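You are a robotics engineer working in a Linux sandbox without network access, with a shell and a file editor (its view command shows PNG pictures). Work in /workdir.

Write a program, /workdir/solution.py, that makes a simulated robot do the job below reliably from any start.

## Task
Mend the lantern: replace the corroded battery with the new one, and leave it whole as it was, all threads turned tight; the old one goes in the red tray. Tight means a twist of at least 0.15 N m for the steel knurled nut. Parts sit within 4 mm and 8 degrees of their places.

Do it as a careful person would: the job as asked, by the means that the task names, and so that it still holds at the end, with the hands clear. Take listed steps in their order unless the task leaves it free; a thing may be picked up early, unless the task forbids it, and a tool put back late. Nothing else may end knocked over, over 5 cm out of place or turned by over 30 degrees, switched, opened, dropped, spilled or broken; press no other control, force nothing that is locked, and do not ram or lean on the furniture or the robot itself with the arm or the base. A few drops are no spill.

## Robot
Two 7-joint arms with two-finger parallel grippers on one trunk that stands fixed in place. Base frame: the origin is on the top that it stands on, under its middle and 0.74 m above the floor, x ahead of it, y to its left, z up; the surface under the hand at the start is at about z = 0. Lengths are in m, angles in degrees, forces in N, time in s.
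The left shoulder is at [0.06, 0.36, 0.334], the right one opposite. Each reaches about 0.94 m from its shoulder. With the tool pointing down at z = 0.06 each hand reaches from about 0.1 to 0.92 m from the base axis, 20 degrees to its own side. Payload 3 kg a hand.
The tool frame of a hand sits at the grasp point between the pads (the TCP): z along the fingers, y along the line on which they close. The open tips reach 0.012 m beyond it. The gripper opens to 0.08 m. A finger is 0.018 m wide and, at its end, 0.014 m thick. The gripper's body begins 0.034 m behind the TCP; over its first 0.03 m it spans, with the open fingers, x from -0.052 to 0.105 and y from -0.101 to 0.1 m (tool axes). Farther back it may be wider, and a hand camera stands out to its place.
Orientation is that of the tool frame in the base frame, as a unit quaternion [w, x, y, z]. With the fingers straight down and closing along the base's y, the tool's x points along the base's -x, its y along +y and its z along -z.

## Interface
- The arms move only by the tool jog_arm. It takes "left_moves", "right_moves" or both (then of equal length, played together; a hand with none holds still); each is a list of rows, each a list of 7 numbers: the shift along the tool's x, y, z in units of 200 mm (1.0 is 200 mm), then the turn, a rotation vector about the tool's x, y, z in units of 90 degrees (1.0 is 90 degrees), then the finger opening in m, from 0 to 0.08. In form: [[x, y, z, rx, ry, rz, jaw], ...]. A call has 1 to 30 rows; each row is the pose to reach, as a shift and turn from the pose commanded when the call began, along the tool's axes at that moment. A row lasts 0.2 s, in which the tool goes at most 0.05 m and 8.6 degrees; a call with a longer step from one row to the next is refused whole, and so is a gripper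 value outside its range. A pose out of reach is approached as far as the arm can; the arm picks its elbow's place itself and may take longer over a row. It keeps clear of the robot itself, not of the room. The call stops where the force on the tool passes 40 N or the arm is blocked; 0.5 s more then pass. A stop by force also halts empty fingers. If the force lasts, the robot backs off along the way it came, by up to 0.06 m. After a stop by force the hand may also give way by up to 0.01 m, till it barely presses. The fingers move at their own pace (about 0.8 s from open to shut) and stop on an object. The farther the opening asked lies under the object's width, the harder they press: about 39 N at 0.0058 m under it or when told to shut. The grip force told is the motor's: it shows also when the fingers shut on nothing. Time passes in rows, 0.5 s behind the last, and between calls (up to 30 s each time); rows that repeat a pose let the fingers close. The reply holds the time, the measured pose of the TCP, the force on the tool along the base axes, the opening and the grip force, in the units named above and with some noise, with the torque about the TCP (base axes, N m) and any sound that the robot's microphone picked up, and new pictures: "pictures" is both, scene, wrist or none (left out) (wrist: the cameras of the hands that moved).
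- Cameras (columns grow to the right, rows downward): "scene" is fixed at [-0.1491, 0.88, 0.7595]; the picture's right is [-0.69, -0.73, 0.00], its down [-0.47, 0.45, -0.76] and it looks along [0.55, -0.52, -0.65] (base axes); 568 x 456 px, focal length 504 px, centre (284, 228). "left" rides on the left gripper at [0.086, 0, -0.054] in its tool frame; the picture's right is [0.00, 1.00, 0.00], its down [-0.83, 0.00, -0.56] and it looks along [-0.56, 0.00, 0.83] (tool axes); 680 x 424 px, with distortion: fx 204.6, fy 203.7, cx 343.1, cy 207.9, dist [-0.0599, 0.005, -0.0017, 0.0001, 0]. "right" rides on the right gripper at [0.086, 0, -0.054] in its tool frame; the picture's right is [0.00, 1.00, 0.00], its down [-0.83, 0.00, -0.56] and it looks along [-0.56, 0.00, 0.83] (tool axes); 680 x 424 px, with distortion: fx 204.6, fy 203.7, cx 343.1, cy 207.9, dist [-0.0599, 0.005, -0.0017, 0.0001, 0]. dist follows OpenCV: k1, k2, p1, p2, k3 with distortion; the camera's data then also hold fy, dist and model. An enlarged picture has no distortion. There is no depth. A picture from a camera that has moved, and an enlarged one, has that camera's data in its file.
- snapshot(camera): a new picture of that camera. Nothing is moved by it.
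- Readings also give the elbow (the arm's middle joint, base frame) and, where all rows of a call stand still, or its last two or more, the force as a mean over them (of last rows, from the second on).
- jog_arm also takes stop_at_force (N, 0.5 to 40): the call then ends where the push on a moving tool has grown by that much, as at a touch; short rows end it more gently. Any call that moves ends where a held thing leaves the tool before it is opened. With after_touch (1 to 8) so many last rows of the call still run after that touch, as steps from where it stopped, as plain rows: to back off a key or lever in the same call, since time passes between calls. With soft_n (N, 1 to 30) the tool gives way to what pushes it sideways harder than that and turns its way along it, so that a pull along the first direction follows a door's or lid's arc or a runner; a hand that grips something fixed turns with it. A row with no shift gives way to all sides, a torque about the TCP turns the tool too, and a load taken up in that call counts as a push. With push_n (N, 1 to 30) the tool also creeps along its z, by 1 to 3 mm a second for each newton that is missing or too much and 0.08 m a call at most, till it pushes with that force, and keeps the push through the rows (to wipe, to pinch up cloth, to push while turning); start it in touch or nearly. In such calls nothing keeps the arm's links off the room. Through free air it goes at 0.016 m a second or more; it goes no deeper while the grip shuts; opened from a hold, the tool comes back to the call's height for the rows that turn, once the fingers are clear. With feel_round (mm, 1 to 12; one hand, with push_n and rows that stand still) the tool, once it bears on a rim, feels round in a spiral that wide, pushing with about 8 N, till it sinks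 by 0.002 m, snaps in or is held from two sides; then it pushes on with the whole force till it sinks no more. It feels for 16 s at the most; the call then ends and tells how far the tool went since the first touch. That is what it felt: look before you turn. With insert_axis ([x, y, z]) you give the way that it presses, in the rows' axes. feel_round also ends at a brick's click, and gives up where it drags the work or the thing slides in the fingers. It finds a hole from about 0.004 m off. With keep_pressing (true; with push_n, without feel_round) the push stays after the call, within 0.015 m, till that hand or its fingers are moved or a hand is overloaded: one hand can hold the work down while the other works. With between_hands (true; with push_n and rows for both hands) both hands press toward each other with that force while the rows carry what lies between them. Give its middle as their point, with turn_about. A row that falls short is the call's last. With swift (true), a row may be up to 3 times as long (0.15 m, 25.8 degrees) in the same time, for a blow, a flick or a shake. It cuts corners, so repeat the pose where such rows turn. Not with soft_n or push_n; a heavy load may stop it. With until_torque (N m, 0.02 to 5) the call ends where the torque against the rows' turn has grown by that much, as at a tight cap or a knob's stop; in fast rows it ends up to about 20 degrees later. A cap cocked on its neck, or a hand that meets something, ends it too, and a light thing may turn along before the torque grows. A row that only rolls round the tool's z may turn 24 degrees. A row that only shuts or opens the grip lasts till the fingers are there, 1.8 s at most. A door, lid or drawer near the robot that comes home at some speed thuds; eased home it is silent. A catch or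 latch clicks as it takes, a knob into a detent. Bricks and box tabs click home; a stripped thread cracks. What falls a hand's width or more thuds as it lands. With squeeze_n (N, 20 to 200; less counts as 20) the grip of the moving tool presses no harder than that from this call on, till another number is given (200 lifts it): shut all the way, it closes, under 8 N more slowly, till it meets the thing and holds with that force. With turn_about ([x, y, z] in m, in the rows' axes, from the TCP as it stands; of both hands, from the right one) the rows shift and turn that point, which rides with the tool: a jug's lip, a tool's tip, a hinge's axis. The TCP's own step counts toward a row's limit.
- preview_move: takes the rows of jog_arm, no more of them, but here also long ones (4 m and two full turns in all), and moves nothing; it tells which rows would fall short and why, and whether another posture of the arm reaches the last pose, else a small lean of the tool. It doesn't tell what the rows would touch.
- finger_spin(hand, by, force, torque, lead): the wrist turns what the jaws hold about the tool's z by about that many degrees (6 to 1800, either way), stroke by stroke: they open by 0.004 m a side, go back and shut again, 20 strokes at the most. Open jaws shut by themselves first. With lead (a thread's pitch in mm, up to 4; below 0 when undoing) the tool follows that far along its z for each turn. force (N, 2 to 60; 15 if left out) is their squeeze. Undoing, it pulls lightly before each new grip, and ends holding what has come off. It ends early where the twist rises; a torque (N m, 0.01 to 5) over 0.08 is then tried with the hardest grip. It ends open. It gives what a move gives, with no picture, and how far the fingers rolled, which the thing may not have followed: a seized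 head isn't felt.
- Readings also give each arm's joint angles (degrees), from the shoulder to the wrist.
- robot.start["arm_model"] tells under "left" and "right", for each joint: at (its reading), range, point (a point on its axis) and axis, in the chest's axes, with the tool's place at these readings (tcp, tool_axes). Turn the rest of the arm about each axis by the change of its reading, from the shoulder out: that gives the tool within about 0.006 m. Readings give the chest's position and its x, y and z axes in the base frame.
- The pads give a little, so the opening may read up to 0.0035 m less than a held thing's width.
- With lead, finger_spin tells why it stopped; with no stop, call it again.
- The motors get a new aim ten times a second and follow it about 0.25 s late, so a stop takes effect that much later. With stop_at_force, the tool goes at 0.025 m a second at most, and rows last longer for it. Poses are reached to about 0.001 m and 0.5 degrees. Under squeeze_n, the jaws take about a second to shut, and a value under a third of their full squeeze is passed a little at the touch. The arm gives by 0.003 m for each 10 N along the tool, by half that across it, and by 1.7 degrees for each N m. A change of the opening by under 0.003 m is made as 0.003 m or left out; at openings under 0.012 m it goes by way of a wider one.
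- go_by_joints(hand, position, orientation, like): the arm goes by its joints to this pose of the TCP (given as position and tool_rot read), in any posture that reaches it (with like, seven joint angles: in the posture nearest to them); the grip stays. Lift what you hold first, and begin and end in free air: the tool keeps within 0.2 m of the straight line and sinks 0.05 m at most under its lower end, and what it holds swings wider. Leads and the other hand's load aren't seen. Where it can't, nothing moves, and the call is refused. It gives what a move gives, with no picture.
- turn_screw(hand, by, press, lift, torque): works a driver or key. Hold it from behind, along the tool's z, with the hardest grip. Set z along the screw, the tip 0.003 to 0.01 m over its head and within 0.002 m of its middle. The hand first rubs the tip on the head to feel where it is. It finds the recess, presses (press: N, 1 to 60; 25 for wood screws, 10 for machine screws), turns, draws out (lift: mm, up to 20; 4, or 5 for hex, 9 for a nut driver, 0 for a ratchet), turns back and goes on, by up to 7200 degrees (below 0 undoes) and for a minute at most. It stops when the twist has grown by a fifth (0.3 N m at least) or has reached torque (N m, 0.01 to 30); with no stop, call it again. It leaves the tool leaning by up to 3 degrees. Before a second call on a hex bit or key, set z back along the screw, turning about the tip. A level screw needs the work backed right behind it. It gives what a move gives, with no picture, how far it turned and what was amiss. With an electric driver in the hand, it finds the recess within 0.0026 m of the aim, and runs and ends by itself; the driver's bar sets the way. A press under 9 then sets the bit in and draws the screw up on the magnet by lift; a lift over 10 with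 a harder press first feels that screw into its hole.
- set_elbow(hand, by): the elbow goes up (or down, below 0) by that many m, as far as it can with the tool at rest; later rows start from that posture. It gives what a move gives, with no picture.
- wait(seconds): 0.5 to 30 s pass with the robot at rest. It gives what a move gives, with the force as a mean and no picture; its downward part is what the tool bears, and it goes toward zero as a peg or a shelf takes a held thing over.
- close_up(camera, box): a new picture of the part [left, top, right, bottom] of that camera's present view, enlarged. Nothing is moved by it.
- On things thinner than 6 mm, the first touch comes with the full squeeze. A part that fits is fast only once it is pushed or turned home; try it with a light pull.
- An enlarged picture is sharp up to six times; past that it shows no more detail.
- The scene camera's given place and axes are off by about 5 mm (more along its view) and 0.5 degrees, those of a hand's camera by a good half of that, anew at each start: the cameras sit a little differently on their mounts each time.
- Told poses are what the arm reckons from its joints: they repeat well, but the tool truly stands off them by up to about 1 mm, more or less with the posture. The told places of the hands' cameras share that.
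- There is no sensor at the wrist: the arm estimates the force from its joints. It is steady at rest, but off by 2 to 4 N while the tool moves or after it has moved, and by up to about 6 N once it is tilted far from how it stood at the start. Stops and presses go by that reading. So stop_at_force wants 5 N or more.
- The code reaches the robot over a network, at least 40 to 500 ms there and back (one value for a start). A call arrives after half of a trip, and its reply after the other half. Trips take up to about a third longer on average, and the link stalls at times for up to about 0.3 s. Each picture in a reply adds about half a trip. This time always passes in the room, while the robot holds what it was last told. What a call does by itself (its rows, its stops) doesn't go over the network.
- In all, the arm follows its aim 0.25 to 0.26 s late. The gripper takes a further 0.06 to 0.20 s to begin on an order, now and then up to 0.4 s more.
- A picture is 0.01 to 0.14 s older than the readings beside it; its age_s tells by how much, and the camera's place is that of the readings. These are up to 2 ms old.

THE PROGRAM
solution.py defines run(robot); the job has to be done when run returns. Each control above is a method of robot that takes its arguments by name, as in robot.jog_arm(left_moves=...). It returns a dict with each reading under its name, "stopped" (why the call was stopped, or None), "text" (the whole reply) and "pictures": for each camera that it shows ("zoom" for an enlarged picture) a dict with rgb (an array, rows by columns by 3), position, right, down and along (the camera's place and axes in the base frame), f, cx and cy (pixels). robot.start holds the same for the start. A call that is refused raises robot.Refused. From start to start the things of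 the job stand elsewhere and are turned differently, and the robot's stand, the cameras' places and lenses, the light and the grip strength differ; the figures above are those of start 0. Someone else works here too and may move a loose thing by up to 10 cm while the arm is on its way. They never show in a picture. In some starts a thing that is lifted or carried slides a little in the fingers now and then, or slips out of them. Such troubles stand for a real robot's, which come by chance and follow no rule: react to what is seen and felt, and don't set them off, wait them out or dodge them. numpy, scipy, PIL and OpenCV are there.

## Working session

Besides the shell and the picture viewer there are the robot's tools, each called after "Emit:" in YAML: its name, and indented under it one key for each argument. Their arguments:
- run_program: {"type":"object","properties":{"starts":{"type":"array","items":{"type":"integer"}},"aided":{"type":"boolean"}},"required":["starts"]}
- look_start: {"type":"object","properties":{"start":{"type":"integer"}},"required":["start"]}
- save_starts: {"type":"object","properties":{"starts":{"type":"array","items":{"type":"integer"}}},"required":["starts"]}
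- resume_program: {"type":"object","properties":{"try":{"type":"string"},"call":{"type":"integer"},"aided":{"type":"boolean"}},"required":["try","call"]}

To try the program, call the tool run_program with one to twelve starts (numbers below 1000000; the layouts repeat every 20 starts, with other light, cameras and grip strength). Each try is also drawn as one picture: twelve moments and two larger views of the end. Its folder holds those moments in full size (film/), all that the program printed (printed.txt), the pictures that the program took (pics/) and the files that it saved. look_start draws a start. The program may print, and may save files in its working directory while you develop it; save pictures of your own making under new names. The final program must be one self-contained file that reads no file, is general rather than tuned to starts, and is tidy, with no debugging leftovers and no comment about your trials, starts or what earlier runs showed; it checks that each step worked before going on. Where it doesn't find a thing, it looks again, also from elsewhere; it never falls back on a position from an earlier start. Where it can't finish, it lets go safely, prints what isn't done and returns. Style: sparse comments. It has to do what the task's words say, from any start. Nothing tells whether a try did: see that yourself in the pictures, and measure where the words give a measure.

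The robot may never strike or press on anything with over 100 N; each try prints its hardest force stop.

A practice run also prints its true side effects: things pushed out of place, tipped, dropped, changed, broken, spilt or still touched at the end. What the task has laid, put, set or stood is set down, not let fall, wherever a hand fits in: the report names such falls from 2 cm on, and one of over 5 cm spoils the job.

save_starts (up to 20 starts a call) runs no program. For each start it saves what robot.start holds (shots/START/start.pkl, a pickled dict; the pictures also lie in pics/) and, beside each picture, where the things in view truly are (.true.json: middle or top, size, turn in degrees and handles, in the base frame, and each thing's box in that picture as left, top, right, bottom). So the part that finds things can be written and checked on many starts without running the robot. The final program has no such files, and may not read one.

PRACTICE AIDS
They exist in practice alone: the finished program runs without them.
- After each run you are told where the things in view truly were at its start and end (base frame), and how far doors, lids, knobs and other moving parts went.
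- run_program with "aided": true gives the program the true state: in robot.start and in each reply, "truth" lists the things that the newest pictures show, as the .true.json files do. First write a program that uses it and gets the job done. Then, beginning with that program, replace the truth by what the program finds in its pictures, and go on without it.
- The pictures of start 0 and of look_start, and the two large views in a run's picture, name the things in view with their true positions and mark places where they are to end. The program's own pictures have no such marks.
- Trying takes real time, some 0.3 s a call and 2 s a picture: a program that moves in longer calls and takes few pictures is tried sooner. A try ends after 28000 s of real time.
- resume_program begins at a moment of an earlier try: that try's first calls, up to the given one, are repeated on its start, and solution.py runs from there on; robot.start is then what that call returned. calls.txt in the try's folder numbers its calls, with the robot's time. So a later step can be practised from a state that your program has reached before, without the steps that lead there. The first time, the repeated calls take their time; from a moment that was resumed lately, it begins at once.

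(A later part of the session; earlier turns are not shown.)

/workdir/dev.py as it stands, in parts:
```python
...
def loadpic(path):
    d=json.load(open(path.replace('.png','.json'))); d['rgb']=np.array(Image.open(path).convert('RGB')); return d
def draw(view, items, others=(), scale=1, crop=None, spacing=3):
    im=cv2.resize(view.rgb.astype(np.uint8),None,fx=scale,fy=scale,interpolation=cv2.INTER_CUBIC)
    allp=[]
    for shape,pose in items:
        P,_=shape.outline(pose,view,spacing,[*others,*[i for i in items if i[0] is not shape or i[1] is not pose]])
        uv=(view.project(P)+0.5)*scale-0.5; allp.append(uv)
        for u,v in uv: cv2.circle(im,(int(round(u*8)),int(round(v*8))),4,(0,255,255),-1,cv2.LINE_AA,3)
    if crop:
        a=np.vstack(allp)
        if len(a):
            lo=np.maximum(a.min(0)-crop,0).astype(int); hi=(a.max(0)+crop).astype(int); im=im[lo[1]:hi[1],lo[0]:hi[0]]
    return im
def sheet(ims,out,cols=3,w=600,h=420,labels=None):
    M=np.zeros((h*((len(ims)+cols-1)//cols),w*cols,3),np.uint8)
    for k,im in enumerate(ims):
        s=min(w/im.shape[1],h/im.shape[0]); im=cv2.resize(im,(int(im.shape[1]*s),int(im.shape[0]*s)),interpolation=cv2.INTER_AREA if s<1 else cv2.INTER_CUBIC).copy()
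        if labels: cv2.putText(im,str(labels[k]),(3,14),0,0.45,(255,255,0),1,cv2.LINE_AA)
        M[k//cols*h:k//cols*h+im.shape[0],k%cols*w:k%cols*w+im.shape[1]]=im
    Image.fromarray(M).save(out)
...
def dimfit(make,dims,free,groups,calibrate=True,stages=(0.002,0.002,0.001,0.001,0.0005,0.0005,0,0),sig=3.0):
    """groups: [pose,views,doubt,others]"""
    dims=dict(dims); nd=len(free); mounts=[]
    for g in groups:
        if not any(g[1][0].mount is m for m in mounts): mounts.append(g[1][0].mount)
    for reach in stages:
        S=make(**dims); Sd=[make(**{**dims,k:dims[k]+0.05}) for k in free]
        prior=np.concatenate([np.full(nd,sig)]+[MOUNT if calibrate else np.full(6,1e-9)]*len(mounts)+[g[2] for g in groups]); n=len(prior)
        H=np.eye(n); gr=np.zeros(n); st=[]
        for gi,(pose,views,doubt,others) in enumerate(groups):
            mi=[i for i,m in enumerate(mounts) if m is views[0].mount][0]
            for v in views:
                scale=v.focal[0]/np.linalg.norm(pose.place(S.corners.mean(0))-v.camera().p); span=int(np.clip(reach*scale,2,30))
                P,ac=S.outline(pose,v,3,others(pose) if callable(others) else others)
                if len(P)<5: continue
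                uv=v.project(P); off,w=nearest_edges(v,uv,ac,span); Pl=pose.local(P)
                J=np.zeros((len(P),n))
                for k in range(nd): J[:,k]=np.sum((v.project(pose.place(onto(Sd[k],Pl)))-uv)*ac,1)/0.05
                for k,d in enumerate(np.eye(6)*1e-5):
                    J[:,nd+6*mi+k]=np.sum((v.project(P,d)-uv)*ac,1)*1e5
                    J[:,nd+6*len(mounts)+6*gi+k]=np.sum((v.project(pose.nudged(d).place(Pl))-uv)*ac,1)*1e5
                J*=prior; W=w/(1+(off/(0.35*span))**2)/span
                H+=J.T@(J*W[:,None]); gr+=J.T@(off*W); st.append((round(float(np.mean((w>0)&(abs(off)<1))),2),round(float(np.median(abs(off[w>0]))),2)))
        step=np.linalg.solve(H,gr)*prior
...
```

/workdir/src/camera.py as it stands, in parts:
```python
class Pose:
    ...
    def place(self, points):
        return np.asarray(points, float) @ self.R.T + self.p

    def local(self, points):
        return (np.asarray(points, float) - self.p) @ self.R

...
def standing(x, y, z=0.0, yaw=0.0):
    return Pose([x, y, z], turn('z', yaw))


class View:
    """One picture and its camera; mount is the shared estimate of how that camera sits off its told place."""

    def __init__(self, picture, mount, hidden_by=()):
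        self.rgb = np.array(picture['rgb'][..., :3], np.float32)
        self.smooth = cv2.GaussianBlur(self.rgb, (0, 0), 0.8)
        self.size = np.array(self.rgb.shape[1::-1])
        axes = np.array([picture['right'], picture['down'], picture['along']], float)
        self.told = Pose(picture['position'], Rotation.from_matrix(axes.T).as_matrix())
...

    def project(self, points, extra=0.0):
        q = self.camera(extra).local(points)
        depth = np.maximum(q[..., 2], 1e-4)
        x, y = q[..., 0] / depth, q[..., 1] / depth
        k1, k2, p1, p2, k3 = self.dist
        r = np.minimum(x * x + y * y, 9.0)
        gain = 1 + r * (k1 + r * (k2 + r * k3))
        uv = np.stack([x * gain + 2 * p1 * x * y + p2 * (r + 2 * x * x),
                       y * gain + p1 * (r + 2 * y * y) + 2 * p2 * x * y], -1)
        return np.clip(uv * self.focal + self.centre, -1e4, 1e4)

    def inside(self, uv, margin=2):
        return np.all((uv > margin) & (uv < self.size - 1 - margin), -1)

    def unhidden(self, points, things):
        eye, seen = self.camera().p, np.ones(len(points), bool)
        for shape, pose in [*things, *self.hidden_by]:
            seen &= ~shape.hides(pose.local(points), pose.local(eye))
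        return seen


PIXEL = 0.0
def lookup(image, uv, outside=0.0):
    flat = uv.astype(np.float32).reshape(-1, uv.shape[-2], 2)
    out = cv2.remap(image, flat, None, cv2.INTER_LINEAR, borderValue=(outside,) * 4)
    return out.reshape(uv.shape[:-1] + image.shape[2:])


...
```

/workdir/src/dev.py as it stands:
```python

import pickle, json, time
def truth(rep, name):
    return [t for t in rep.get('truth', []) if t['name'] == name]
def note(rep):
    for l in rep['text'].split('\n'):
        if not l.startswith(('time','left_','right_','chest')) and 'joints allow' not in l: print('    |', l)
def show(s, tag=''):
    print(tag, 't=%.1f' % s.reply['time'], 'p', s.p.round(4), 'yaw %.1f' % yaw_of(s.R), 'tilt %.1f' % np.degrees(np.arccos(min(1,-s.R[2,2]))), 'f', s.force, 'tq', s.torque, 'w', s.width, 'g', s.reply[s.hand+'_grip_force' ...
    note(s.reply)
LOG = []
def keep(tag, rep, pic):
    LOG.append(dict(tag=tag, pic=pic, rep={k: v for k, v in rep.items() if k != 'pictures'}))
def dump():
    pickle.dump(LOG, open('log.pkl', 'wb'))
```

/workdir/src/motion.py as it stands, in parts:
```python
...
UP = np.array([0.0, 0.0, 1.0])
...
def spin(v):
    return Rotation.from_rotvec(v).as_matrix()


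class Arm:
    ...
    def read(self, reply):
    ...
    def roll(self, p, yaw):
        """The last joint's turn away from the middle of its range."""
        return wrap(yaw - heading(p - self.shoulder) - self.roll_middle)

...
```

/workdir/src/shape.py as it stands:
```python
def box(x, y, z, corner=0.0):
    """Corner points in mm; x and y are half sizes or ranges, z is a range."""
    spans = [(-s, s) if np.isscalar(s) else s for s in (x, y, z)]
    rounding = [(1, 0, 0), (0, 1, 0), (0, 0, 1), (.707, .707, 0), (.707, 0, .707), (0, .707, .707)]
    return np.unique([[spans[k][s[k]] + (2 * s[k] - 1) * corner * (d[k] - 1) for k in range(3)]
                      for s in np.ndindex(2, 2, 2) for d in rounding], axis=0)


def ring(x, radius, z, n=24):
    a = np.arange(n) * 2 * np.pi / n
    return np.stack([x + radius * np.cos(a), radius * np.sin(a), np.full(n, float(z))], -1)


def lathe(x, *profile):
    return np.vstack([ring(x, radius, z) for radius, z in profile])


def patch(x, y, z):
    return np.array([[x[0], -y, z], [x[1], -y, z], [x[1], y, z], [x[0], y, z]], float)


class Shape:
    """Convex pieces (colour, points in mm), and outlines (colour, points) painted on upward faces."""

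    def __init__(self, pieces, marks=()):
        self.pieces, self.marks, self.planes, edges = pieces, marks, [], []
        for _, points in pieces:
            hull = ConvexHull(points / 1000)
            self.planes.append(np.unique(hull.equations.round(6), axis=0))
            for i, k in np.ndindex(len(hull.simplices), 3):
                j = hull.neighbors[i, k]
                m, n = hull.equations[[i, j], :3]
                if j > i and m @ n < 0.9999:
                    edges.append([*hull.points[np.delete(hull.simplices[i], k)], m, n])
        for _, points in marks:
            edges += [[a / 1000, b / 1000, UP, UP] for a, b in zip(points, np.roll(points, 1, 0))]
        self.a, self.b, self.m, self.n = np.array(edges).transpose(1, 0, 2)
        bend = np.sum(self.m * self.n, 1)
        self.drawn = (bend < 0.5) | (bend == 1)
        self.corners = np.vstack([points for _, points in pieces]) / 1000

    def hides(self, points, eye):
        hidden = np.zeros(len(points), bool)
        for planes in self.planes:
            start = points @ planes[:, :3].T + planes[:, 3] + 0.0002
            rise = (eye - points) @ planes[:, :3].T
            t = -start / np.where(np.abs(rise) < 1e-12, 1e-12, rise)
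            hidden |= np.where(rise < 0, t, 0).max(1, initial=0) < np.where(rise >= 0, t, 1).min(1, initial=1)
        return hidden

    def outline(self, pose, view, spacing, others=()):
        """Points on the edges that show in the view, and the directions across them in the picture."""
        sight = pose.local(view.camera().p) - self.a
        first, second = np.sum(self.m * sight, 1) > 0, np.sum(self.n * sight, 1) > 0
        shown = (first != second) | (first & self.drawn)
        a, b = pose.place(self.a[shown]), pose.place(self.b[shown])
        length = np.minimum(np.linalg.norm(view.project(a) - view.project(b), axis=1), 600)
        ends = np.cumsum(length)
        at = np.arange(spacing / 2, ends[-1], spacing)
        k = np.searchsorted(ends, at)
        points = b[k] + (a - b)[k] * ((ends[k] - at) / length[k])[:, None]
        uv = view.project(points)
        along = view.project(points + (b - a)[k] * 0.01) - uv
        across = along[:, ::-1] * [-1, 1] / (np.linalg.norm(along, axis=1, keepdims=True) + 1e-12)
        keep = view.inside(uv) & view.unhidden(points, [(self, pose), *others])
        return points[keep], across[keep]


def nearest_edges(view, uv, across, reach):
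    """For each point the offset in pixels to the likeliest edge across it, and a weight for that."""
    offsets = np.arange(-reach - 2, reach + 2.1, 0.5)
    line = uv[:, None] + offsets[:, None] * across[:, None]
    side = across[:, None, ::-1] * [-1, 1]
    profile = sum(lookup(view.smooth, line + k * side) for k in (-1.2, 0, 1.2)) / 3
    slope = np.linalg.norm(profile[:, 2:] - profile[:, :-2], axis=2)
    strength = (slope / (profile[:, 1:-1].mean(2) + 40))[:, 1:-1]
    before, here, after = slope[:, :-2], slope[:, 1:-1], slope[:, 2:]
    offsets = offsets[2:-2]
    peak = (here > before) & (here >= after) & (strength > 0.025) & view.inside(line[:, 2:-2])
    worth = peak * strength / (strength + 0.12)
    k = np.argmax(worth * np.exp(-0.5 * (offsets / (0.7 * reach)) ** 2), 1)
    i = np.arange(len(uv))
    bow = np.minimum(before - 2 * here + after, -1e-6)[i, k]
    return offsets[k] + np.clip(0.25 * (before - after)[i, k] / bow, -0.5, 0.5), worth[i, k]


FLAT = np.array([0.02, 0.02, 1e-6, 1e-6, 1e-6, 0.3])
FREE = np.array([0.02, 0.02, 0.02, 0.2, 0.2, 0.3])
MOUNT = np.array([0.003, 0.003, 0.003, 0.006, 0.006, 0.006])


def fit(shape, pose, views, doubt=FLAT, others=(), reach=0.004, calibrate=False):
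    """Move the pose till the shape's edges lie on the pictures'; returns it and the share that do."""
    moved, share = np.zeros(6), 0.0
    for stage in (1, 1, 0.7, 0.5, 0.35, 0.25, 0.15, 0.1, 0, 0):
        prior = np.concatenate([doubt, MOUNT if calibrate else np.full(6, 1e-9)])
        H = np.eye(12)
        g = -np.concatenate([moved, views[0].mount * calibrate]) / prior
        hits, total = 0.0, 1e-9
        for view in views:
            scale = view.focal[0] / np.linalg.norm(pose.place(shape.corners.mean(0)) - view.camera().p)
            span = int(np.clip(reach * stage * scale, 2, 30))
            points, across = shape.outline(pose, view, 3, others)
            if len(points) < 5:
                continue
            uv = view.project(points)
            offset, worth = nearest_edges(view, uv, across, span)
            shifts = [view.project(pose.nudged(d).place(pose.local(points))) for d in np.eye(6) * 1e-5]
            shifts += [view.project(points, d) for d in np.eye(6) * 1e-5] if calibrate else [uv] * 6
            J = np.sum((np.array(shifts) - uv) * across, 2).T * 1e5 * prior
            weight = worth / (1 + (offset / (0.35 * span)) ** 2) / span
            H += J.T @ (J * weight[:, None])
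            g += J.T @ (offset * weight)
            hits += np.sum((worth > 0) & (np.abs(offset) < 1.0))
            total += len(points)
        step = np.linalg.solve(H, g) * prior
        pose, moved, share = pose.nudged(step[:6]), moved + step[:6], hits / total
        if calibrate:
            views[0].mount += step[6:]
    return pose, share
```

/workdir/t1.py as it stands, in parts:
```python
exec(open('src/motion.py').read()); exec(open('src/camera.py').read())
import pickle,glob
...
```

View /workdir/v/m.png

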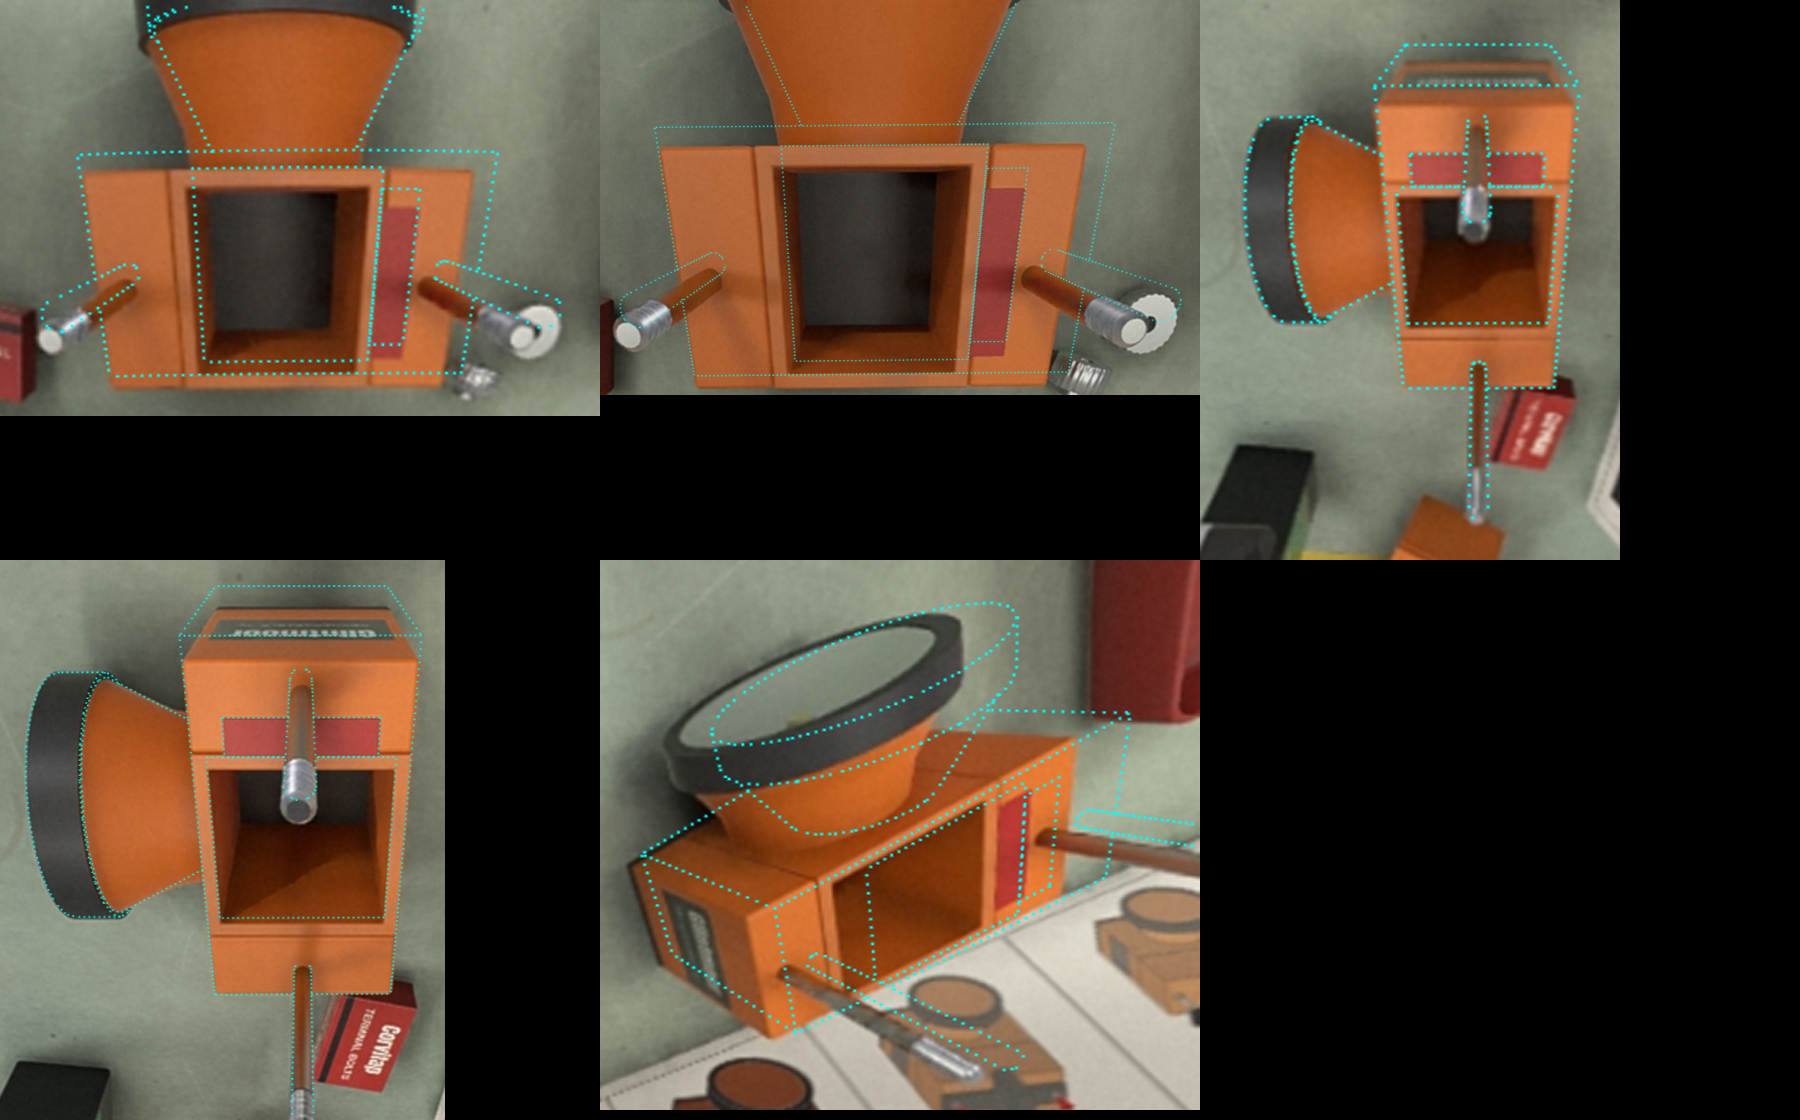

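```bash
cd /workdir; cat > t3.py <<'E'
exec(open('dev.py').read())
def stat(path,pts):
    im=np.array(Image.open(path).convert('RGB')).astype(float)
    for n,(u,v) in pts.items():
        c=im[v-1:v+2,u-1:u+2].reshape(-1,3).mean(0); l=np.log(c+8); print(f'{n:12s}',c.round(0),'rg %.2f gb %.2f'%(l[0]-l[1],l[1]-l[2]))
s=1/0.85
stat('runs/008_start0/pics/149_zoom.png',{k:(int(u*s),int((v-360)*s)) for k,(u,v) in dict(bench=(100,470),otop=(200,540),cone=(295,460),ring=(295,385),green=(295,600),copper=(220,612),mark=(375,555),oldred=(345,560),oldtop=(295,555),nut=(455,610),carton=(110,625),tray=(560,470),leaf=(240,685)).items()})
stat('runs/010_start0/pics/221_zoom.png',{k:(int((u-1156)*s),int((v-719)*s)) for k,(u,v) in dict(bench=(1250,850),bred=(1360,880),bgrey=(1360,938),bblack=(1385,910),bside=(1400,838),hood=(1550,960),tape=(1250,966),valve=(1575,1045)).items()})
stat('runs/007_start0/pics/114_zoom.png',{k:(int((u-578)*s),int(v*s)) for k,(u,v) in dict(bar=(858,250),plate=(780,200),hoodtop=(780,90),hoodside=(780,30),pad=(800,280),finger=(750,330),nut=(1030,65)).items()})
stat('runs/009_start0/pics/162_zoom.png',{k:(int((u-578)*s),int((v-360)*s)) for k,(u,v) in dict(green=(845,510),greenend=(862,494),green2=(862,605),copper=(862,553)).items()})
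stat('runs/010_start0/pics/215_zoom.png',{k:(int(u*s),int((v-719)*s)) for k,(u,v) in dict(wall=(245,890),wall2=(300,945),floor=(300,880),stud=(185,912),thread=(160,925),tip=(143,932)).items()})
E
python3 t3.py
```

```text
bench        [139. 145. 127.] rg -0.04 gb 0.13
otop         [199. 114.  64.] rg 0.53 gb 0.53
cone         [181.  94.  42.] rg 0.62 gb 0.71
ring         [82. 82. 77.] rg 0.00 gb 0.05
green        [ 71. 117.  85.] rg -0.46 gb 0.29
copper       [159. 100.  53.] rg 0.44 gb 0.57
mark         [139.  70.  65.] rg 0.63 gb 0.07
oldred       [148.  71.  65.] rg 0.68 gb 0.07
oldtop       [140. 139. 124.] rg 0.00 gb 0.11
nut          [186. 187. 182.] rg -0.01 gb 0.03
carton       [163.  63.  58.] rg 0.88 gb 0.08
tray         [78. 33. 25.] rg 0.74 gb 0.21
leaf         [68. 73. 64.] rg -0.07 gb 0.13
bench        [151. 160. 143.] rg -0.06 gb 0.11
bred         [158.  62.  57.] rg 0.87 gb 0.07
bgrey        [85. 86. 87.] rg -0.01 gb -0.02
bblack       [53. 53. 52.] rg -0.00 gb 0.02
bside        [75. 81. 70.] rg -0.07 gb 0.12
hood         [206. 112.  54.] rg 0.57 gb 0.66
tape         [192. 169.  71.] rg 0.12 gb 0.80
valve        [ 96.  98. 104.] rg -0.02 gb -0.06
bar          [42. 41. 40.] rg 0.02 gb 0.02
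plate        [44. 45. 43.] rg -0.01 gb 0.03
hoodtop      [181.  95.  41.] rg 0.61 gb 0.73
hoodside     [157.  84.  43.] rg 0.59 gb 0.59
pad          [45. 45. 44.] rg 0.00 gb 0.01
finger       [162. 166. 169.] rg -0.03 gb -0.02
nut          [148. 149. 150.] rg -0.01 gb -0.00
green        [41. 82. 57.] rg -0.61 gb 0.33
greenend     [44. 76. 52.] rg -0.47 gb 0.33
green2       [33. 55. 43.] rg -0.44 gb 0.22
copper       [72. 44. 24.] rg 0.43 gb 0.49
wall         [104.  46.  18.] rg 0.72 gb 0.75
wall2        [107.  48.  14.] rg 0.72 gb 0.92
floor        [52. 49. 44.] rg 0.06 gb 0.08
stud         [113.  54.  17.] rg 0.67 gb 0.91
thread       [160. 163. 166.] rg -0.02 gb -0.02
tip          [190. 190. 182.] rg 0.00 gb 0.04
```

```bash
cd /workdir; python3 - <<'E'
s=open('src/camera.py').read()
a=s.index('class View:'); b=s.index('    def project(')
s=s[:a]+'''COLOURS = ('orange', 'red', 'green', 'dark', 'steel', 'grey', 'bench')
BENCH = np.array([-0.055, 0.115])


def ramp(value, zero, one):
    return np.clip((value - zero) / (one - zero), 0, 1)


def chroma(rgb):
    return -np.diff(np.log(rgb + 8), axis=-1)


class Lens:
    """What is learnt about a camera: how it sits off its told place, and its colour cast."""

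    def __init__(self):
        self.mount, self.cast = np.zeros(6), np.zeros(2)


class View:
    def __init__(self, picture, lens, hidden_by=()):
        self.rgb = np.array(picture['rgb'][..., :3], np.float32)
        self.smooth = cv2.GaussianBlur(self.rgb, (0, 0), 0.8)
        self.size = np.array(self.rgb.shape[1::-1])
        axes = np.array([picture['right'], picture['down'], picture['along']], float)
        self.told = Pose(picture['position'], Rotation.from_matrix(axes.T).as_matrix())
        self.focal = np.array([picture['f'], picture.get('fy') or picture['f']], float)
        self.centre = np.array([picture['cx'], picture['cy']], float) - PIXEL
        self.dist = np.array(picture.get('dist', np.zeros(5)), float)
        self.lens, self.hidden_by = lens, list(hidden_by)

    @cached_property
    def colours(self):
        """How much each pixel looks like each of COLOURS."""
        level = self.smooth.mean(2)
        rg, gb = np.moveaxis(chroma(self.smooth) - self.lens.cast, 2, 0)
        tint = np.hypot(rg, gb)
        off_bench = np.hypot((gb - rg - BENCH[1] + BENCH[0]) / 2, (rg + gb - BENCH.sum()) / 2.5)
        return np.array([
            ramp(rg, 0.2, 0.4) * ramp(gb - 0.4 * rg, -0.03, 0.1),
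            ramp(rg, 0.25, 0.5) * ramp(gb - 0.4 * rg, 0.05, -0.08),
            ramp(rg, -0.15, -0.32),
            ramp(level, 105, 65) * ramp(tint, 0.4, 0.2),
            np.maximum(ramp(level, 70, 110) * ramp(tint, 0.25, 0.12) * ramp(gb - rg, 0.14, 0.07), ramp(level, 215, 240)),
            ramp(tint, 0.35, 0.2) * np.maximum(ramp(off_bench, 0.02, 0.05), ramp(level, 100, 70)),
            ramp(off_bench, 0.055, 0.025) * ramp(level, 40, 70)], np.float32)

    def colour(self, name):
        return self.colours[COLOURS.index(name)]

    def camera(self, extra=0.0):
        d = self.lens.mount + extra
        return self.told @ Pose(d[:3], spin(d[3:]))

'''+s[b:]
open('src/camera.py','w').write(s)
s=open('src/motion.py').read()
open('src/motion.py','w').write('from functools import cached_property\n\n'+s)
s=open('src/shape.py').read()
a=s.index('class Shape:'); b=s.index('    def hides(')
s=s[:a]+'''class Shape:
    """Convex pieces (colour, points in mm), and outlines on upward faces with their colour on the left."""

    def __init__(self, pieces, marks=()):
        self.pieces, self.marks, self.planes, edges, tints = pieces, marks, [], [], []
        for colour, points in pieces:
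            hull = ConvexHull(points / 1000)
            self.planes.append(np.unique(hull.equations.round(6), axis=0))
            for i, k in np.ndindex(len(hull.simplices), 3):
                j = hull.neighbors[i, k]
                m, n = hull.equations[[i, j], :3]
                if j > i and m @ n < 0.9999:
                    edges.append([*hull.points[np.delete(hull.simplices[i], k)], m, n, (m + n) / 2])
                    tints.append(COLOURS.index(colour))
        for colour, points in marks:
            for a, b in zip(points / 1000, np.roll(points, -1, 0) / 1000):
                edges.append([a, b, UP, UP, np.cross(b - a, UP) / np.linalg.norm(b - a)])
                tints.append(COLOURS.index(colour))
        self.a, self.b, self.m, self.n, self.out = np.array(edges).transpose(1, 0, 2)
        self.tint, self.bend = np.array(tints), np.sum(self.m * self.n, 1)
        self.corners = np.vstack([points for _, points in pieces]) / 1000

'''+s[b:s.index('    def outline(')]+'''    def outline(self, pose, view, spacing, others=()):
        """Points on the edges in view, the outward way in the picture, and the colour that ends there (-1: none)."""
        sight = pose.local(view.camera().p) - self.a
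        first, second = np.sum(self.m * sight, 1) > 0, np.sum(self.n * sight, 1) > 0
        crease = first & second & (self.bend < 0.5)
        shown = np.flatnonzero((first != second) | crease | (first & (self.bend == 1)))
        a, b = pose.place(self.a[shown]), pose.place(self.b[shown])
        length = np.clip(np.linalg.norm(view.project(a) - view.project(b), axis=1), 1e-6, 600)
        ends = np.cumsum(length)
        at = np.arange(0, ends[-1], spacing)
        k = np.searchsorted(ends, at)
        points = b[k] + (a - b)[k] * ((ends[k] - at) / length[k])[:, None]
        uv = view.project(points)
        across = (view.project(points + (b - a)[k] * 0.01) - uv)[:, ::-1] * [-1, 1]
        outward = view.project(points + self.out[shown[k]] @ pose.R.T * 1e-4) - uv
        across *= (np.sign(np.sum(across * outward, 1)) / (np.linalg.norm(across, axis=1) + 1e-12))[:, None]
        keep = view.inside(uv) & view.unhidden(points, [(self, pose), *others])
        return points[keep], across[keep], np.where(crease, -1, self.tint)[shown[k]][keep]


def nearest_edges(view, uv, across, tint, reach):
    """For each point the offset in pixels to the likeliest edge across it, and a weight for that."""
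    offsets = np.arange(-reach - 3, reach + 3.1, 0.5)
    line = uv[:, None] + offsets[:, None] * across[:, None]
    side = across[:, None, ::-1] * [-1, 1]
    profile = sum(lookup(view.smooth, line + k * side) for k in (-1.2, 0, 1.2)) / 3
    slope = np.linalg.norm(profile[:, 6:-4] - profile[:, 4:-6], axis=2)
    before, here, after = slope[:, :-2], slope[:, 1:-1], slope[:, 2:]
    strength = here / (profile[:, 6:-6].mean(2) + 40)
    agrees = np.zeros_like(here)
    for k in set(tint) - {-1}:
        colour = lookup(view.colours[k], line[tint == k])
        agrees[tint == k] = colour[:, 1:-11] - colour[:, 11:-1]
    peak = (here > before) & (here >= after) & (strength > 0.025) & view.inside(line[:, 6:-6])
    worth = peak * strength / (strength + 0.1) * np.clip(0.25 + agrees, 0.03, 1)
    offsets = offsets[6:-6]
    k = np.argmax(worth * np.exp(-0.5 * (offsets / (0.7 * reach)) ** 2), 1)
    i = np.arange(len(uv))
    bow = np.minimum(before - 2 * here + after, -1e-6)[i, k]
    return offsets[k] + np.clip(0.25 * (before - after)[i, k] / bow, -0.5, 0.5), worth[i, k]


'''+s[s.index('FLAT ='):]
s=s.replace('points, across = shape.outline','points, across, tint = shape.outline').replace('nearest_edges(view, uv, across, span)','nearest_edges(view, uv, across, tint, span)').replace('views[0].mount','views[0].lens.mount')
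open('src/shape.py','w').write(s)
s=open('dev.py').read()
s=s.replace('P,_=shape','P,_,_=shape').replace('P,ac=S.outline','P,ac,ti=S.outline').replace('nearest_edges(v,uv,ac,span)','nearest_edges(v,uv,ac,ti,span)').replace('[0].mount','[0].lens.mount')
open('dev.py','w').write(s)
E
cat > t2.py <<'E'
exec(open('dev.py').read())
D=dict(hx=52,hy=29,top=78,well=25,sr=3,sx=43,st=147,lz=42,lr=39,l0=62,l1=75,c0=24,c1=36,m0=29,m1=38,my=20,ch=0.8)
def body(hx,hy,top,well,sr,sx,st,lz,lr,l0,l1,c0,c1,m0,m1,my,ch):
    lens=lambda *prof:(lathe(0,*prof)[:,[0,2,1]]*[1,-1,1]+[0,0,lz])
    return Shape([('orange',box(hx,hy,(0,top))),('orange',lens((c0,hy),(c1,l0))),('dark',lens((lr,l0),(lr,l1))),
        *[('steel',lathe(x,(sr,top),(sr,st-ch),(sr-ch,st))) for x in (-sx,sx)]],
        [('dark',patch((-well,well),well,top)),('red',patch((-m1,-m0),my,top))])
lens=Lens()
V=[View(loadpic(f'runs/010_start0/pics/{n}.png'),lens) for n in ('214_left','215_zoom','216_left','217_zoom','218_left','220_left')]
pose=standing(0.370,0.412,0,-85.4)
B=body(**D)
for r in (0.008,0.004):
    pose,sh=fit(B,pose,V[:5],reach=r,calibrate=True); print(pose.p,pose.yaw,sh,lens.mount)
G=[[pose,V[:5],FLAT,()]]
D=dimfit(body,D,[k for k in D if k not in('sx','top','st')],G)
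D=dimfit(body,D,[k for k in D if k not in('sx',)],G)
B=body(**D)
for v in V[:5]:
    p,sh=fit(B,G[0][0],[v],reach=0.005); print(p.p,p.yaw,sh)
sheet([draw(v,[(B,G[0][0])],scale=2,crop=30) for v in V[:5]],'v/m.png',3,600,500)
E
python3 t2.py
```

```text
[ 0.37    0.4109 -0.    ] -84.7991147564627 0.7623084447340195 [ 0.0001 -0.0028 -0.0042  0.003   0.0063 -0.0007]
[ 0.37    0.4109 -0.    ] -84.68985870961849 0.7851779301335994 [-0.0003 -0.0028 -0.0042  0.0025  0.0085 -0.0013]
{'hx': (52.02, 0.09), 'hy': (28.99, 0.05), 'well': (24.72, 0.08), 'sr': (2.97, 0.06), 'lz': (39.82, 0.25), 'lr': (39.7, 0.17), 'l0': (61.31, 0.13), 'l1': (75.57, 0.17), 'c0': (23.31, 0.27), 'c1': (37.36, 0.15), 'm0': (28.19, 0.1), 'm1': (38.42, 0.1), 'my': (20.19, 0.12), 'ch': (0.5, 0.4)}
[(0.88, 0.38), (0.93, 0.28), (0.93, 0.4), (0.92, 0.3), (0.88, 0.33)]
mount [-0.0001 -0.0027 -0.0043  0.0037  0.0071 -0.0014]
  pose [ 0.3699  0.4107 -0.    ] -84.77 0.0
{'hx': (52.03, 0.09), 'hy': (29.0, 0.06), 'top': (76.34, 0.79), 'well': (24.73, 0.08), 'sr': (2.98, 0.06), 'st': (146.27, 0.6), 'lz': (38.14, 0.78), 'lr': (39.7, 0.16), 'l0': (61.32, 0.13), 'l1': (75.58, 0.17), 'c0': (23.28, 0.27), 'c1': (37.37, 0.15), 'm0': (28.2, 0.1), 'm1': (38.43, 0.1), 'my': (20.19, 0.12), 'ch': (1.33, 0.56)}
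[(0.89, 0.38), (0.93, 0.29), (0.93, 0.39), (0.95, 0.31), (0.88, 0.32)]
mount [-0.0001 -0.0036 -0.0029  0.0039  0.007  -0.0014]
  pose [ 0.3699  0.4107 -0.    ] -84.77 0.0
[0.3701 0.411  0.    ] -84.78693685752629 0.9072847682099178
[0.3698 0.4107 0.    ] -84.7675710826816 0.9301775147917987
[ 0.3695  0.411  -0.    ] -84.59362043836212 0.9385749385726325
[ 0.3699  0.4107 -0.    ] -84.74235207884426 0.9534313725478512
[ 0.3699  0.4105 -0.    ] -85.02008464153936 0.8658536585350769
```

View /workdir/v/m.png

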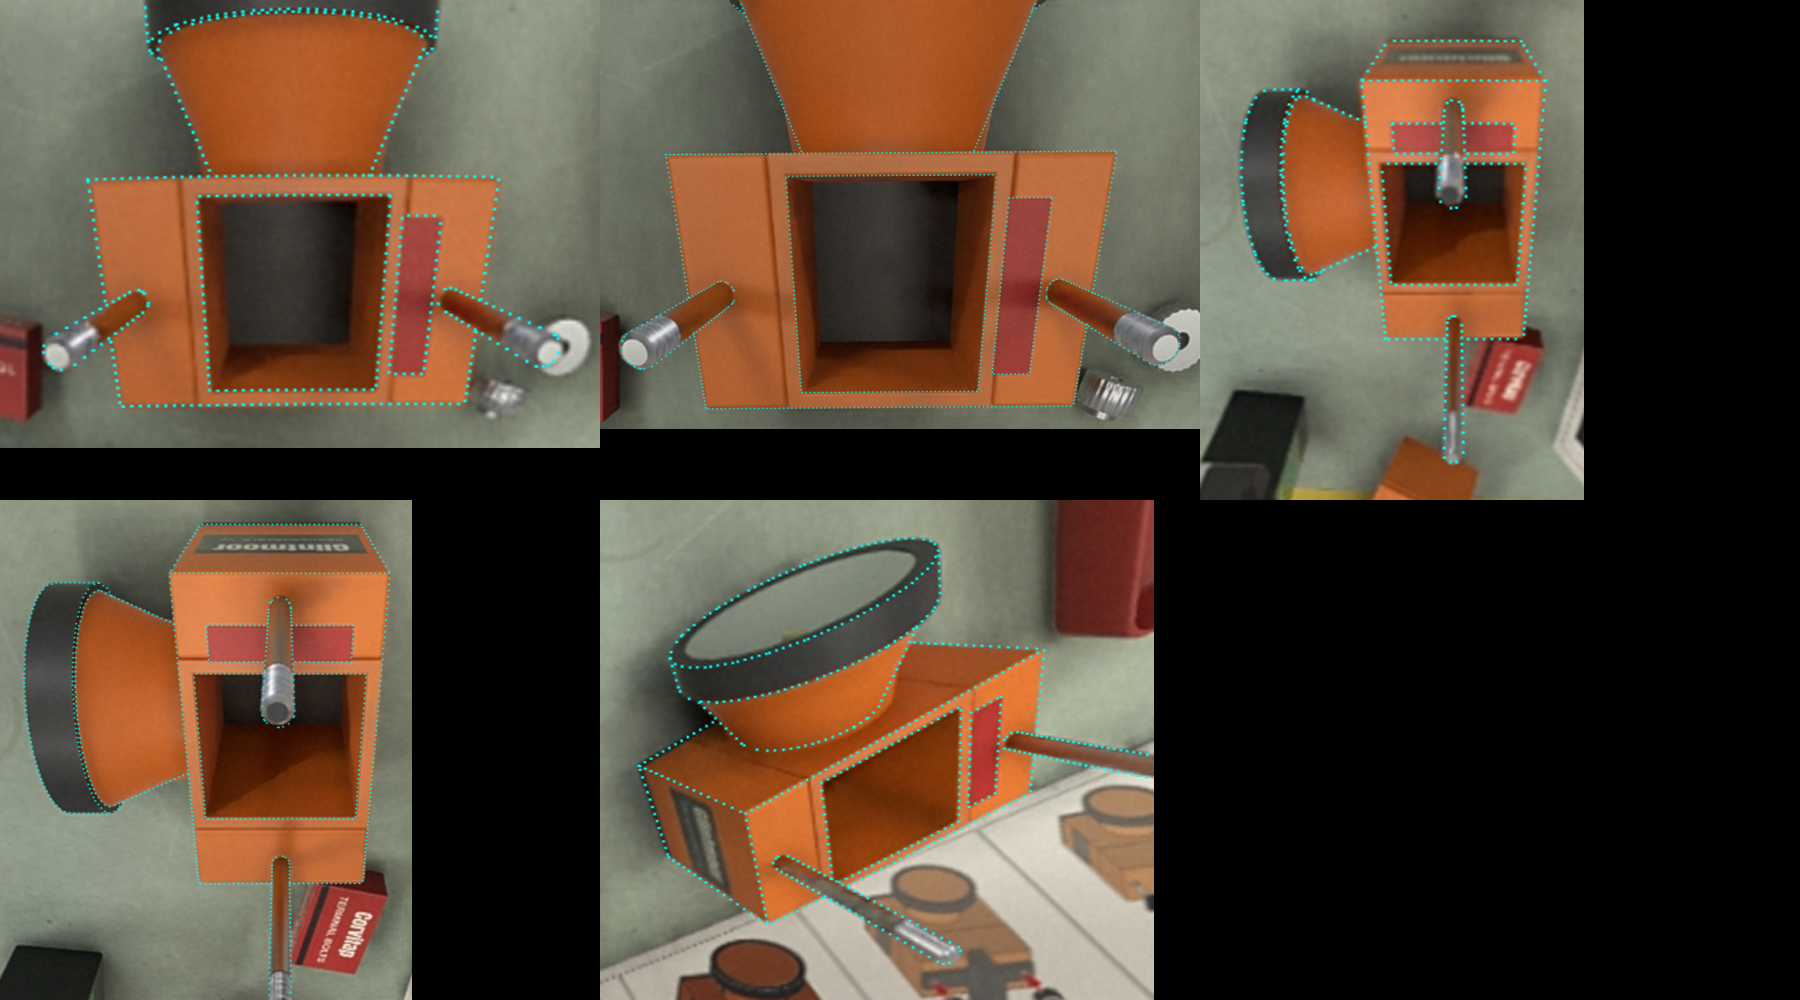

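```bash
cd /workdir; ls runs/00[2-6]_start0/pics | grep png | tr '\n' ' '; python3 - <<'E'
exec(open('dev.py').read())
def crop(p,b): return np.array(Image.open(p).convert('RGB').crop(b))
ims=[crop('runs/007_start0/pics/069_left.png',(240,240,400,370)),crop('runs/008_start0/pics/124_left.png',(380,0,490,110)),crop('runs/008_start0/pics/123_left.png',(0,0,680,424)),crop('runs/007_start0/pics/105_zoom.png',(0,0,680,424)),crop('runs/008_start0/pics/140_zoom.png',(0,0,680,424)),crop('runs/009_start0/pics/183_zoom.png',(0,0,680,424))]
sheet(ims,'v/m.png',3,600,420)
E
```

```text
000_left.png 000_right.png 000_scene.png 001_zoom.png 002_left.png 003_zoom.png 004_zoom.png 005_zoom.png 007_zoom.png 008_zoom.png 009_left.png 010_zoom.png 011_left.png 012_zoom.png 014_left.png 016_zoom.png 017_left.png 018_zoom.png 020_left.png 020_scene.png 021_zoom.png 000_left.png 000_right.png 000_scene.png 001_left.png 002_left.png 006_left.png 006_scene.png 012_left.png 012_scene.png 013_left.png 014_left.png 014_scene.png 017_left.png 018_scene.png 016_left.png 016_scene.png 018_left.png 022_left.png 024_left.png 026_left.png 029_left.png 031_left.png 039_left.png 041_left.png 044_left.png 046_left.png 048_left.png 051_left.png 052_zoom.png 017_left.png 017_scene.png 020_left.png 024_left.png 026_left.png 029_left.png 031_left.png 034_left.png 036_left.png 038_left.png 041_left.png 048_left.png 050_left.png 053_left.png 057_left.png 058_zoom.png 017_left.png 017_scene.png 054_zoom.png 
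```

View /workdir/v/m.png

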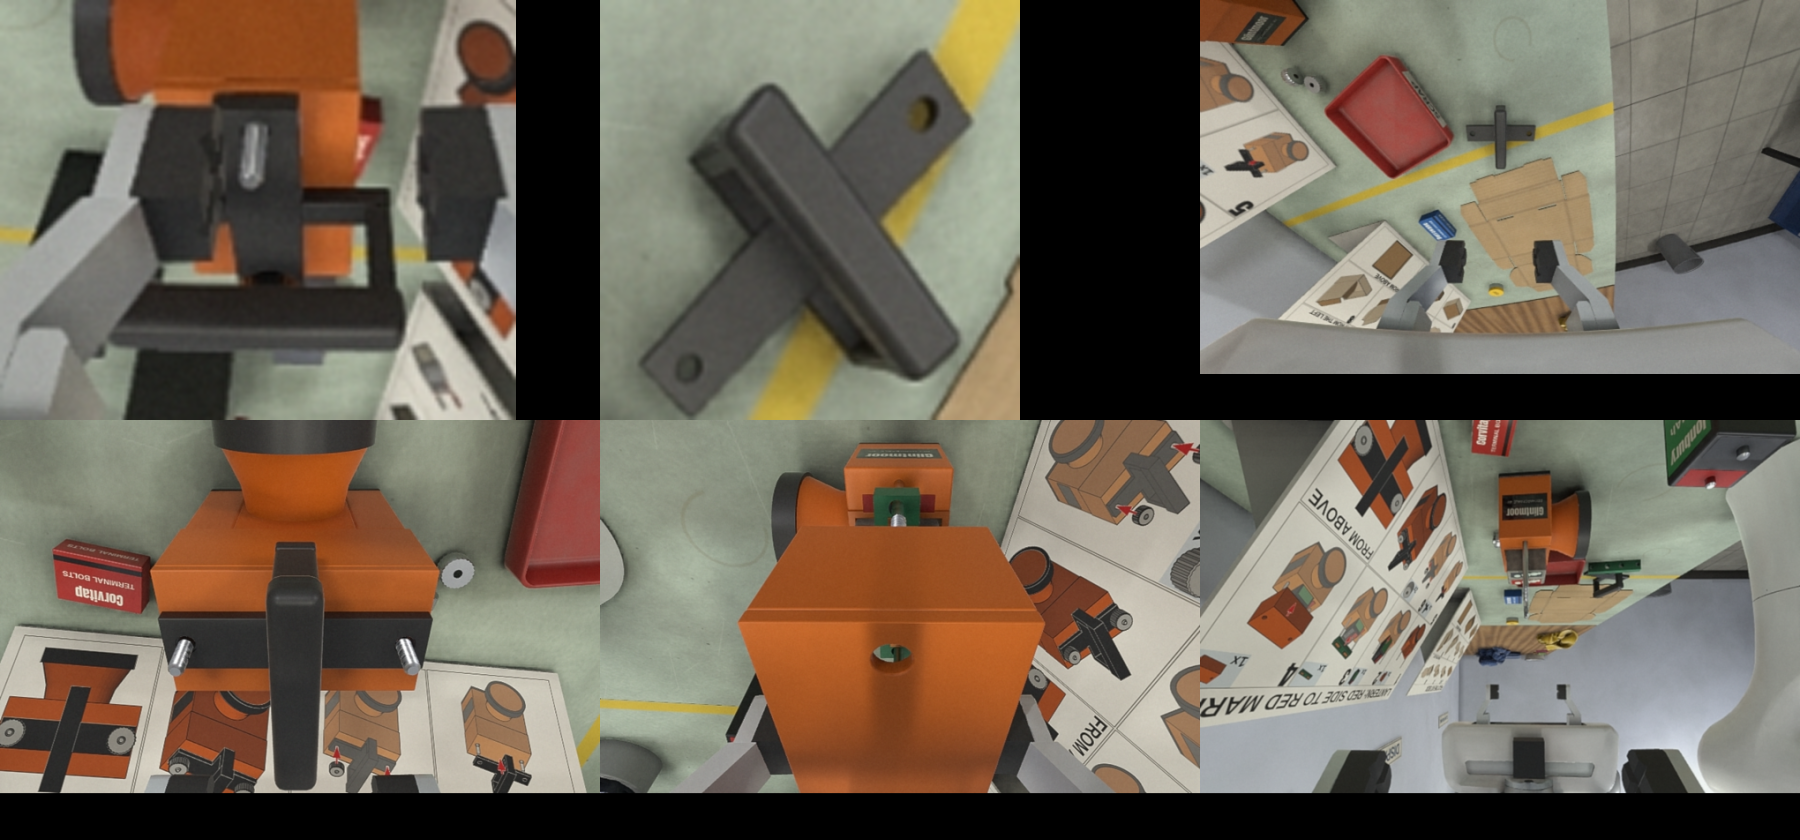

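```bash
cd /workdir; cat > t2.py <<'E'
exec(open('dev.py').read())
lens=Lens(); lens.mount[:]=[-0.0001,-0.0027,-0.0043,0.0037,0.0071,-0.0014]
def V(run,*n): return [View(loadpic(f'runs/{run}_start0/pics/{k}.png'),lens) for k in n]
def handle(px,py,pz,hr,bx,by,bz,qx,q0,q1,tx,ty,t0,t1,rr):
    return Shape([('dark',box(px,py,(0,pz))),('dark',box(bx,by,(0,bz))),('dark',box(qx,(q0,q1),(bz,t0))),('dark',box(qx,(-q1,-q0),(bz,t0))),('dark',box(tx,ty,(t0,t1),rr))],[('dark',ring(x,hr,pz)[::-1]) for x in (-43,43)])
def hood(x,y,z,hr,hx): return Shape([('orange',box(x,y,(0,z)))],[('orange',ring(k,hr,z)[::-1]) for k in (-hx,hx)])
def bridge(x,y,z,hr,ir,ix,c0,c1,cy): return Shape([('green',box(x,y,(0,z)))],[('green',ring(k,hr,z)[::-1]) for k in (-43,43)]+[('green',ring(k,ir,z)[::-1]) for k in (-ix,ix)]+[('orange',patch(s,cy,z)) for s in ((-c1,-c0),(c0,c1))])
def battery(w,z,rr,p0,p1,py,tx,tr,tz): return Shape([('dark',box(w,w,(0,z),rr)),*[('steel',lathe(x,(tr,z),(tr,tz))) for x in (-tx,tx)]],[('red',patch((-p1,-p0),py,z)),('grey',patch((p0,p1),py,z))])
def nut(r,z,hr): return Shape([('steel',lathe(0,(r,0),(r,z)))],[('steel',ring(0,hr,z)[::-1])])
ims=[]
def go(make,D,free,G,reach=0.006):
    for g in G:
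        g[0],sh=fit(make(**D),g[0],g[1],g[2],g[3],reach=reach)
    D=dimfit(make,D,free,G,calibrate=False); D=dimfit(make,D,free,G,calibrate=False)
    for g in G:
        for v in g[1]: ims.append(draw(v,[(make(**D),g[0])],g[3],scale=2,crop=20,spacing=2))
D=dict(px=52,py=12,pz=6,hr=3.8,bx=7,by=40,bz=6,qx=7,q0=33,q1=40,tx=8,ty=42,t0=32,t1=44,rr=3)
go(handle,D,[k for k in D if k not in ('t1',)],[[standing(0.171,0.68,0,-21),V('008','124_left','123_left'),FLAT,()],[standing(0.37,0.41,0.125,-87),V('007','105_zoom'),FLAT,()],[standing(0.37,0.41,0.125,-87),V('007','069_left'),FLAT,()]])
D=dict(x=53,y=29,z=47,hr=4.3,hx=43)
go(hood,D,['x','y','hr','hx'],[[standing(0.37,0.41,0.078,-86),V('008','126_zoom','128_zoom'),FLAT,()]])
D=dict(x=48.5,y=10,z=12,hr=4,ir=4,ix=12,c0=17,c1=38,cy=4)
go(bridge,D,[k for k in D if k!='z'],[[standing(0.37,0.41,0.105,-86),V('008','149_zoom','151_zoom'),FLAT,()]])
D=dict(w=23.5,z=100,rr=2.5,p0=4,p1=20,py=20,tx=12,tr=2.8,tz=106)
go(battery,D,[k for k in D if k not in('z',)],[[standing(0.262,0.219,0,-92),V('010','219_zoom','221_zoom')+V('008','145_left'),FLAT,()]])
sheet(ims,'v/m.png',4,450,400)
E
python3 t2.py
```

```text
{'px': (52.73, 0.12), 'py': (12.08, 0.08), 'pz': (5.34, 0.22), 'hr': (2.86, 0.18), 'bx': (6.66, 0.27), 'by': (40.36, 0.16), 'bz': (5.51, 0.53), 'qx': (6.7, 0.11), 'q0': (32.86, 0.54), 'q1': (40.3, 0.26), 'tx': (7.89, 0.06), 'ty': (42.08, 0.27), 't0': (30.64, 0.41), 'rr': (2.89, 0.33)}
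[(0.76, 0.36), (0.85, 0.42), (0.94, 0.09), (0.72, 0.32)]
mount [-0.0001 -0.0027 -0.0043  0.0037  0.0071 -0.0014]
  pose [0.1703 0.6792 0.    ] -20.18 0.0
  pose [0.3715 0.411  0.125 ] -85.23 0.0
  pose [0.3724 0.4079 0.125 ] -86.27 0.0
{'px': (52.73, 0.13), 'py': (12.08, 0.09), 'pz': (5.34, 0.24), 'hr': (2.85, 0.18), 'bx': (6.64, 0.25), 'by': (40.35, 0.18), 'bz': (5.51, 0.48), 'qx': (6.71, 0.11), 'q0': (32.86, 0.54), 'q1': (40.3, 0.26), 'tx': (7.89, 0.06), 'ty': (42.09, 0.27), 't0': (30.61, 0.41), 'rr': (2.93, 0.32)}
[(0.76, 0.37), (0.85, 0.41), (0.93, 0.1), (0.74, 0.3)]
mount [-0.0001 -0.0027 -0.0043  0.0037  0.0071 -0.0014]
  pose [0.1703 0.6792 0.    ] -20.16 0.0
  pose [0.3715 0.411  0.125 ] -85.24 0.0
  pose [0.3724 0.4079 0.125 ] -86.25 0.0
{'x': (53.5, 0.06), 'y': (29.4, 0.05), 'hr': (4.23, 0.14), 'hx': (43.87, 0.21)}
[(0.38, 0.97), (0.8, 0.2)]
mount [-0.0001 -0.0027 -0.0043  0.0037  0.0071 -0.0014]
  pose [0.37   0.4101 0.078 ] -85.18 0.0
{'x': (53.5, 0.06), 'y': (29.4, 0.05), 'hr': (4.25, 0.14), 'hx': (43.84, 0.21)}
[(0.38, 0.93), (0.8, 0.19)]
mount [-0.0001 -0.0027 -0.0043  0.0037  0.0071 -0.0014]
  pose [0.37   0.4101 0.078 ] -85.18 0.0
{'x': (48.85, 0.09), 'y': (10.15, 0.04), 'hr': (3.84, 0.13), 'ir': (3.9, 0.14), 'ix': (12.21, 0.19), 'c0': (18.29, 0.15), 'c1': (39.64, 0.14), 'cy': (4.06, 0.06)}
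[(0.84, 0.33), (0.61, 0.78)]
mount [-0.0001 -0.0027 -0.0043  0.0037  0.0071 -0.0014]
  pose [0.3703 0.4111 0.105 ] -84.91 0.0
{'x': (48.86, 0.1), 'y': (10.15, 0.04), 'hr': (3.84, 0.13), 'ir': (3.92, 0.14), 'ix': (12.23, 0.19), 'c0': (18.32, 0.15), 'c1': (39.64, 0.14), 'cy': (4.06, 0.06)}
[(0.84, 0.32), (0.62, 0.77)]
mount [-0.0001 -0.0027 -0.0043  0.0037  0.0071 -0.0014]
  pose [0.3703 0.4112 0.105 ] -84.91 0.0
{'w': (23.08, 0.23), 'rr': (-0.32, 0.43), 'p0': (4.99, 0.09), 'p1': (21.31, 0.08), 'py': (19.49, 0.12), 'tx': (13.14, 0.16), 'tr': (2.73, 0.12), 'tz': (105.08, 0.53)}
[(0.74, 0.62), (0.77, 0.39), (0.32, 1.09)]
mount [-0.0001 -0.0027 -0.0043  0.0037  0.0071 -0.0014]
  pose [0.2618 0.2184 0.    ] -92.44 0.0
{'w': (22.55, 0.32), 'rr': (-0.62, 0.27), 'p0': (4.99, 3.0), 'p1': (21.31, 3.0), 'py': (19.49, 3.0), 'tx': (13.08, 0.18), 'tr': (2.83, 0.13), 'tz': (105.41, 0.57)}
[(0.75, 0.48), (0.86, 0.54), (0.31, 1.19)]
mount [-0.0001 -0.0027 -0.0043  0.0037  0.0071 -0.0014]
  pose [0.2618 0.2186 0.    ] -92.37 0.0
```

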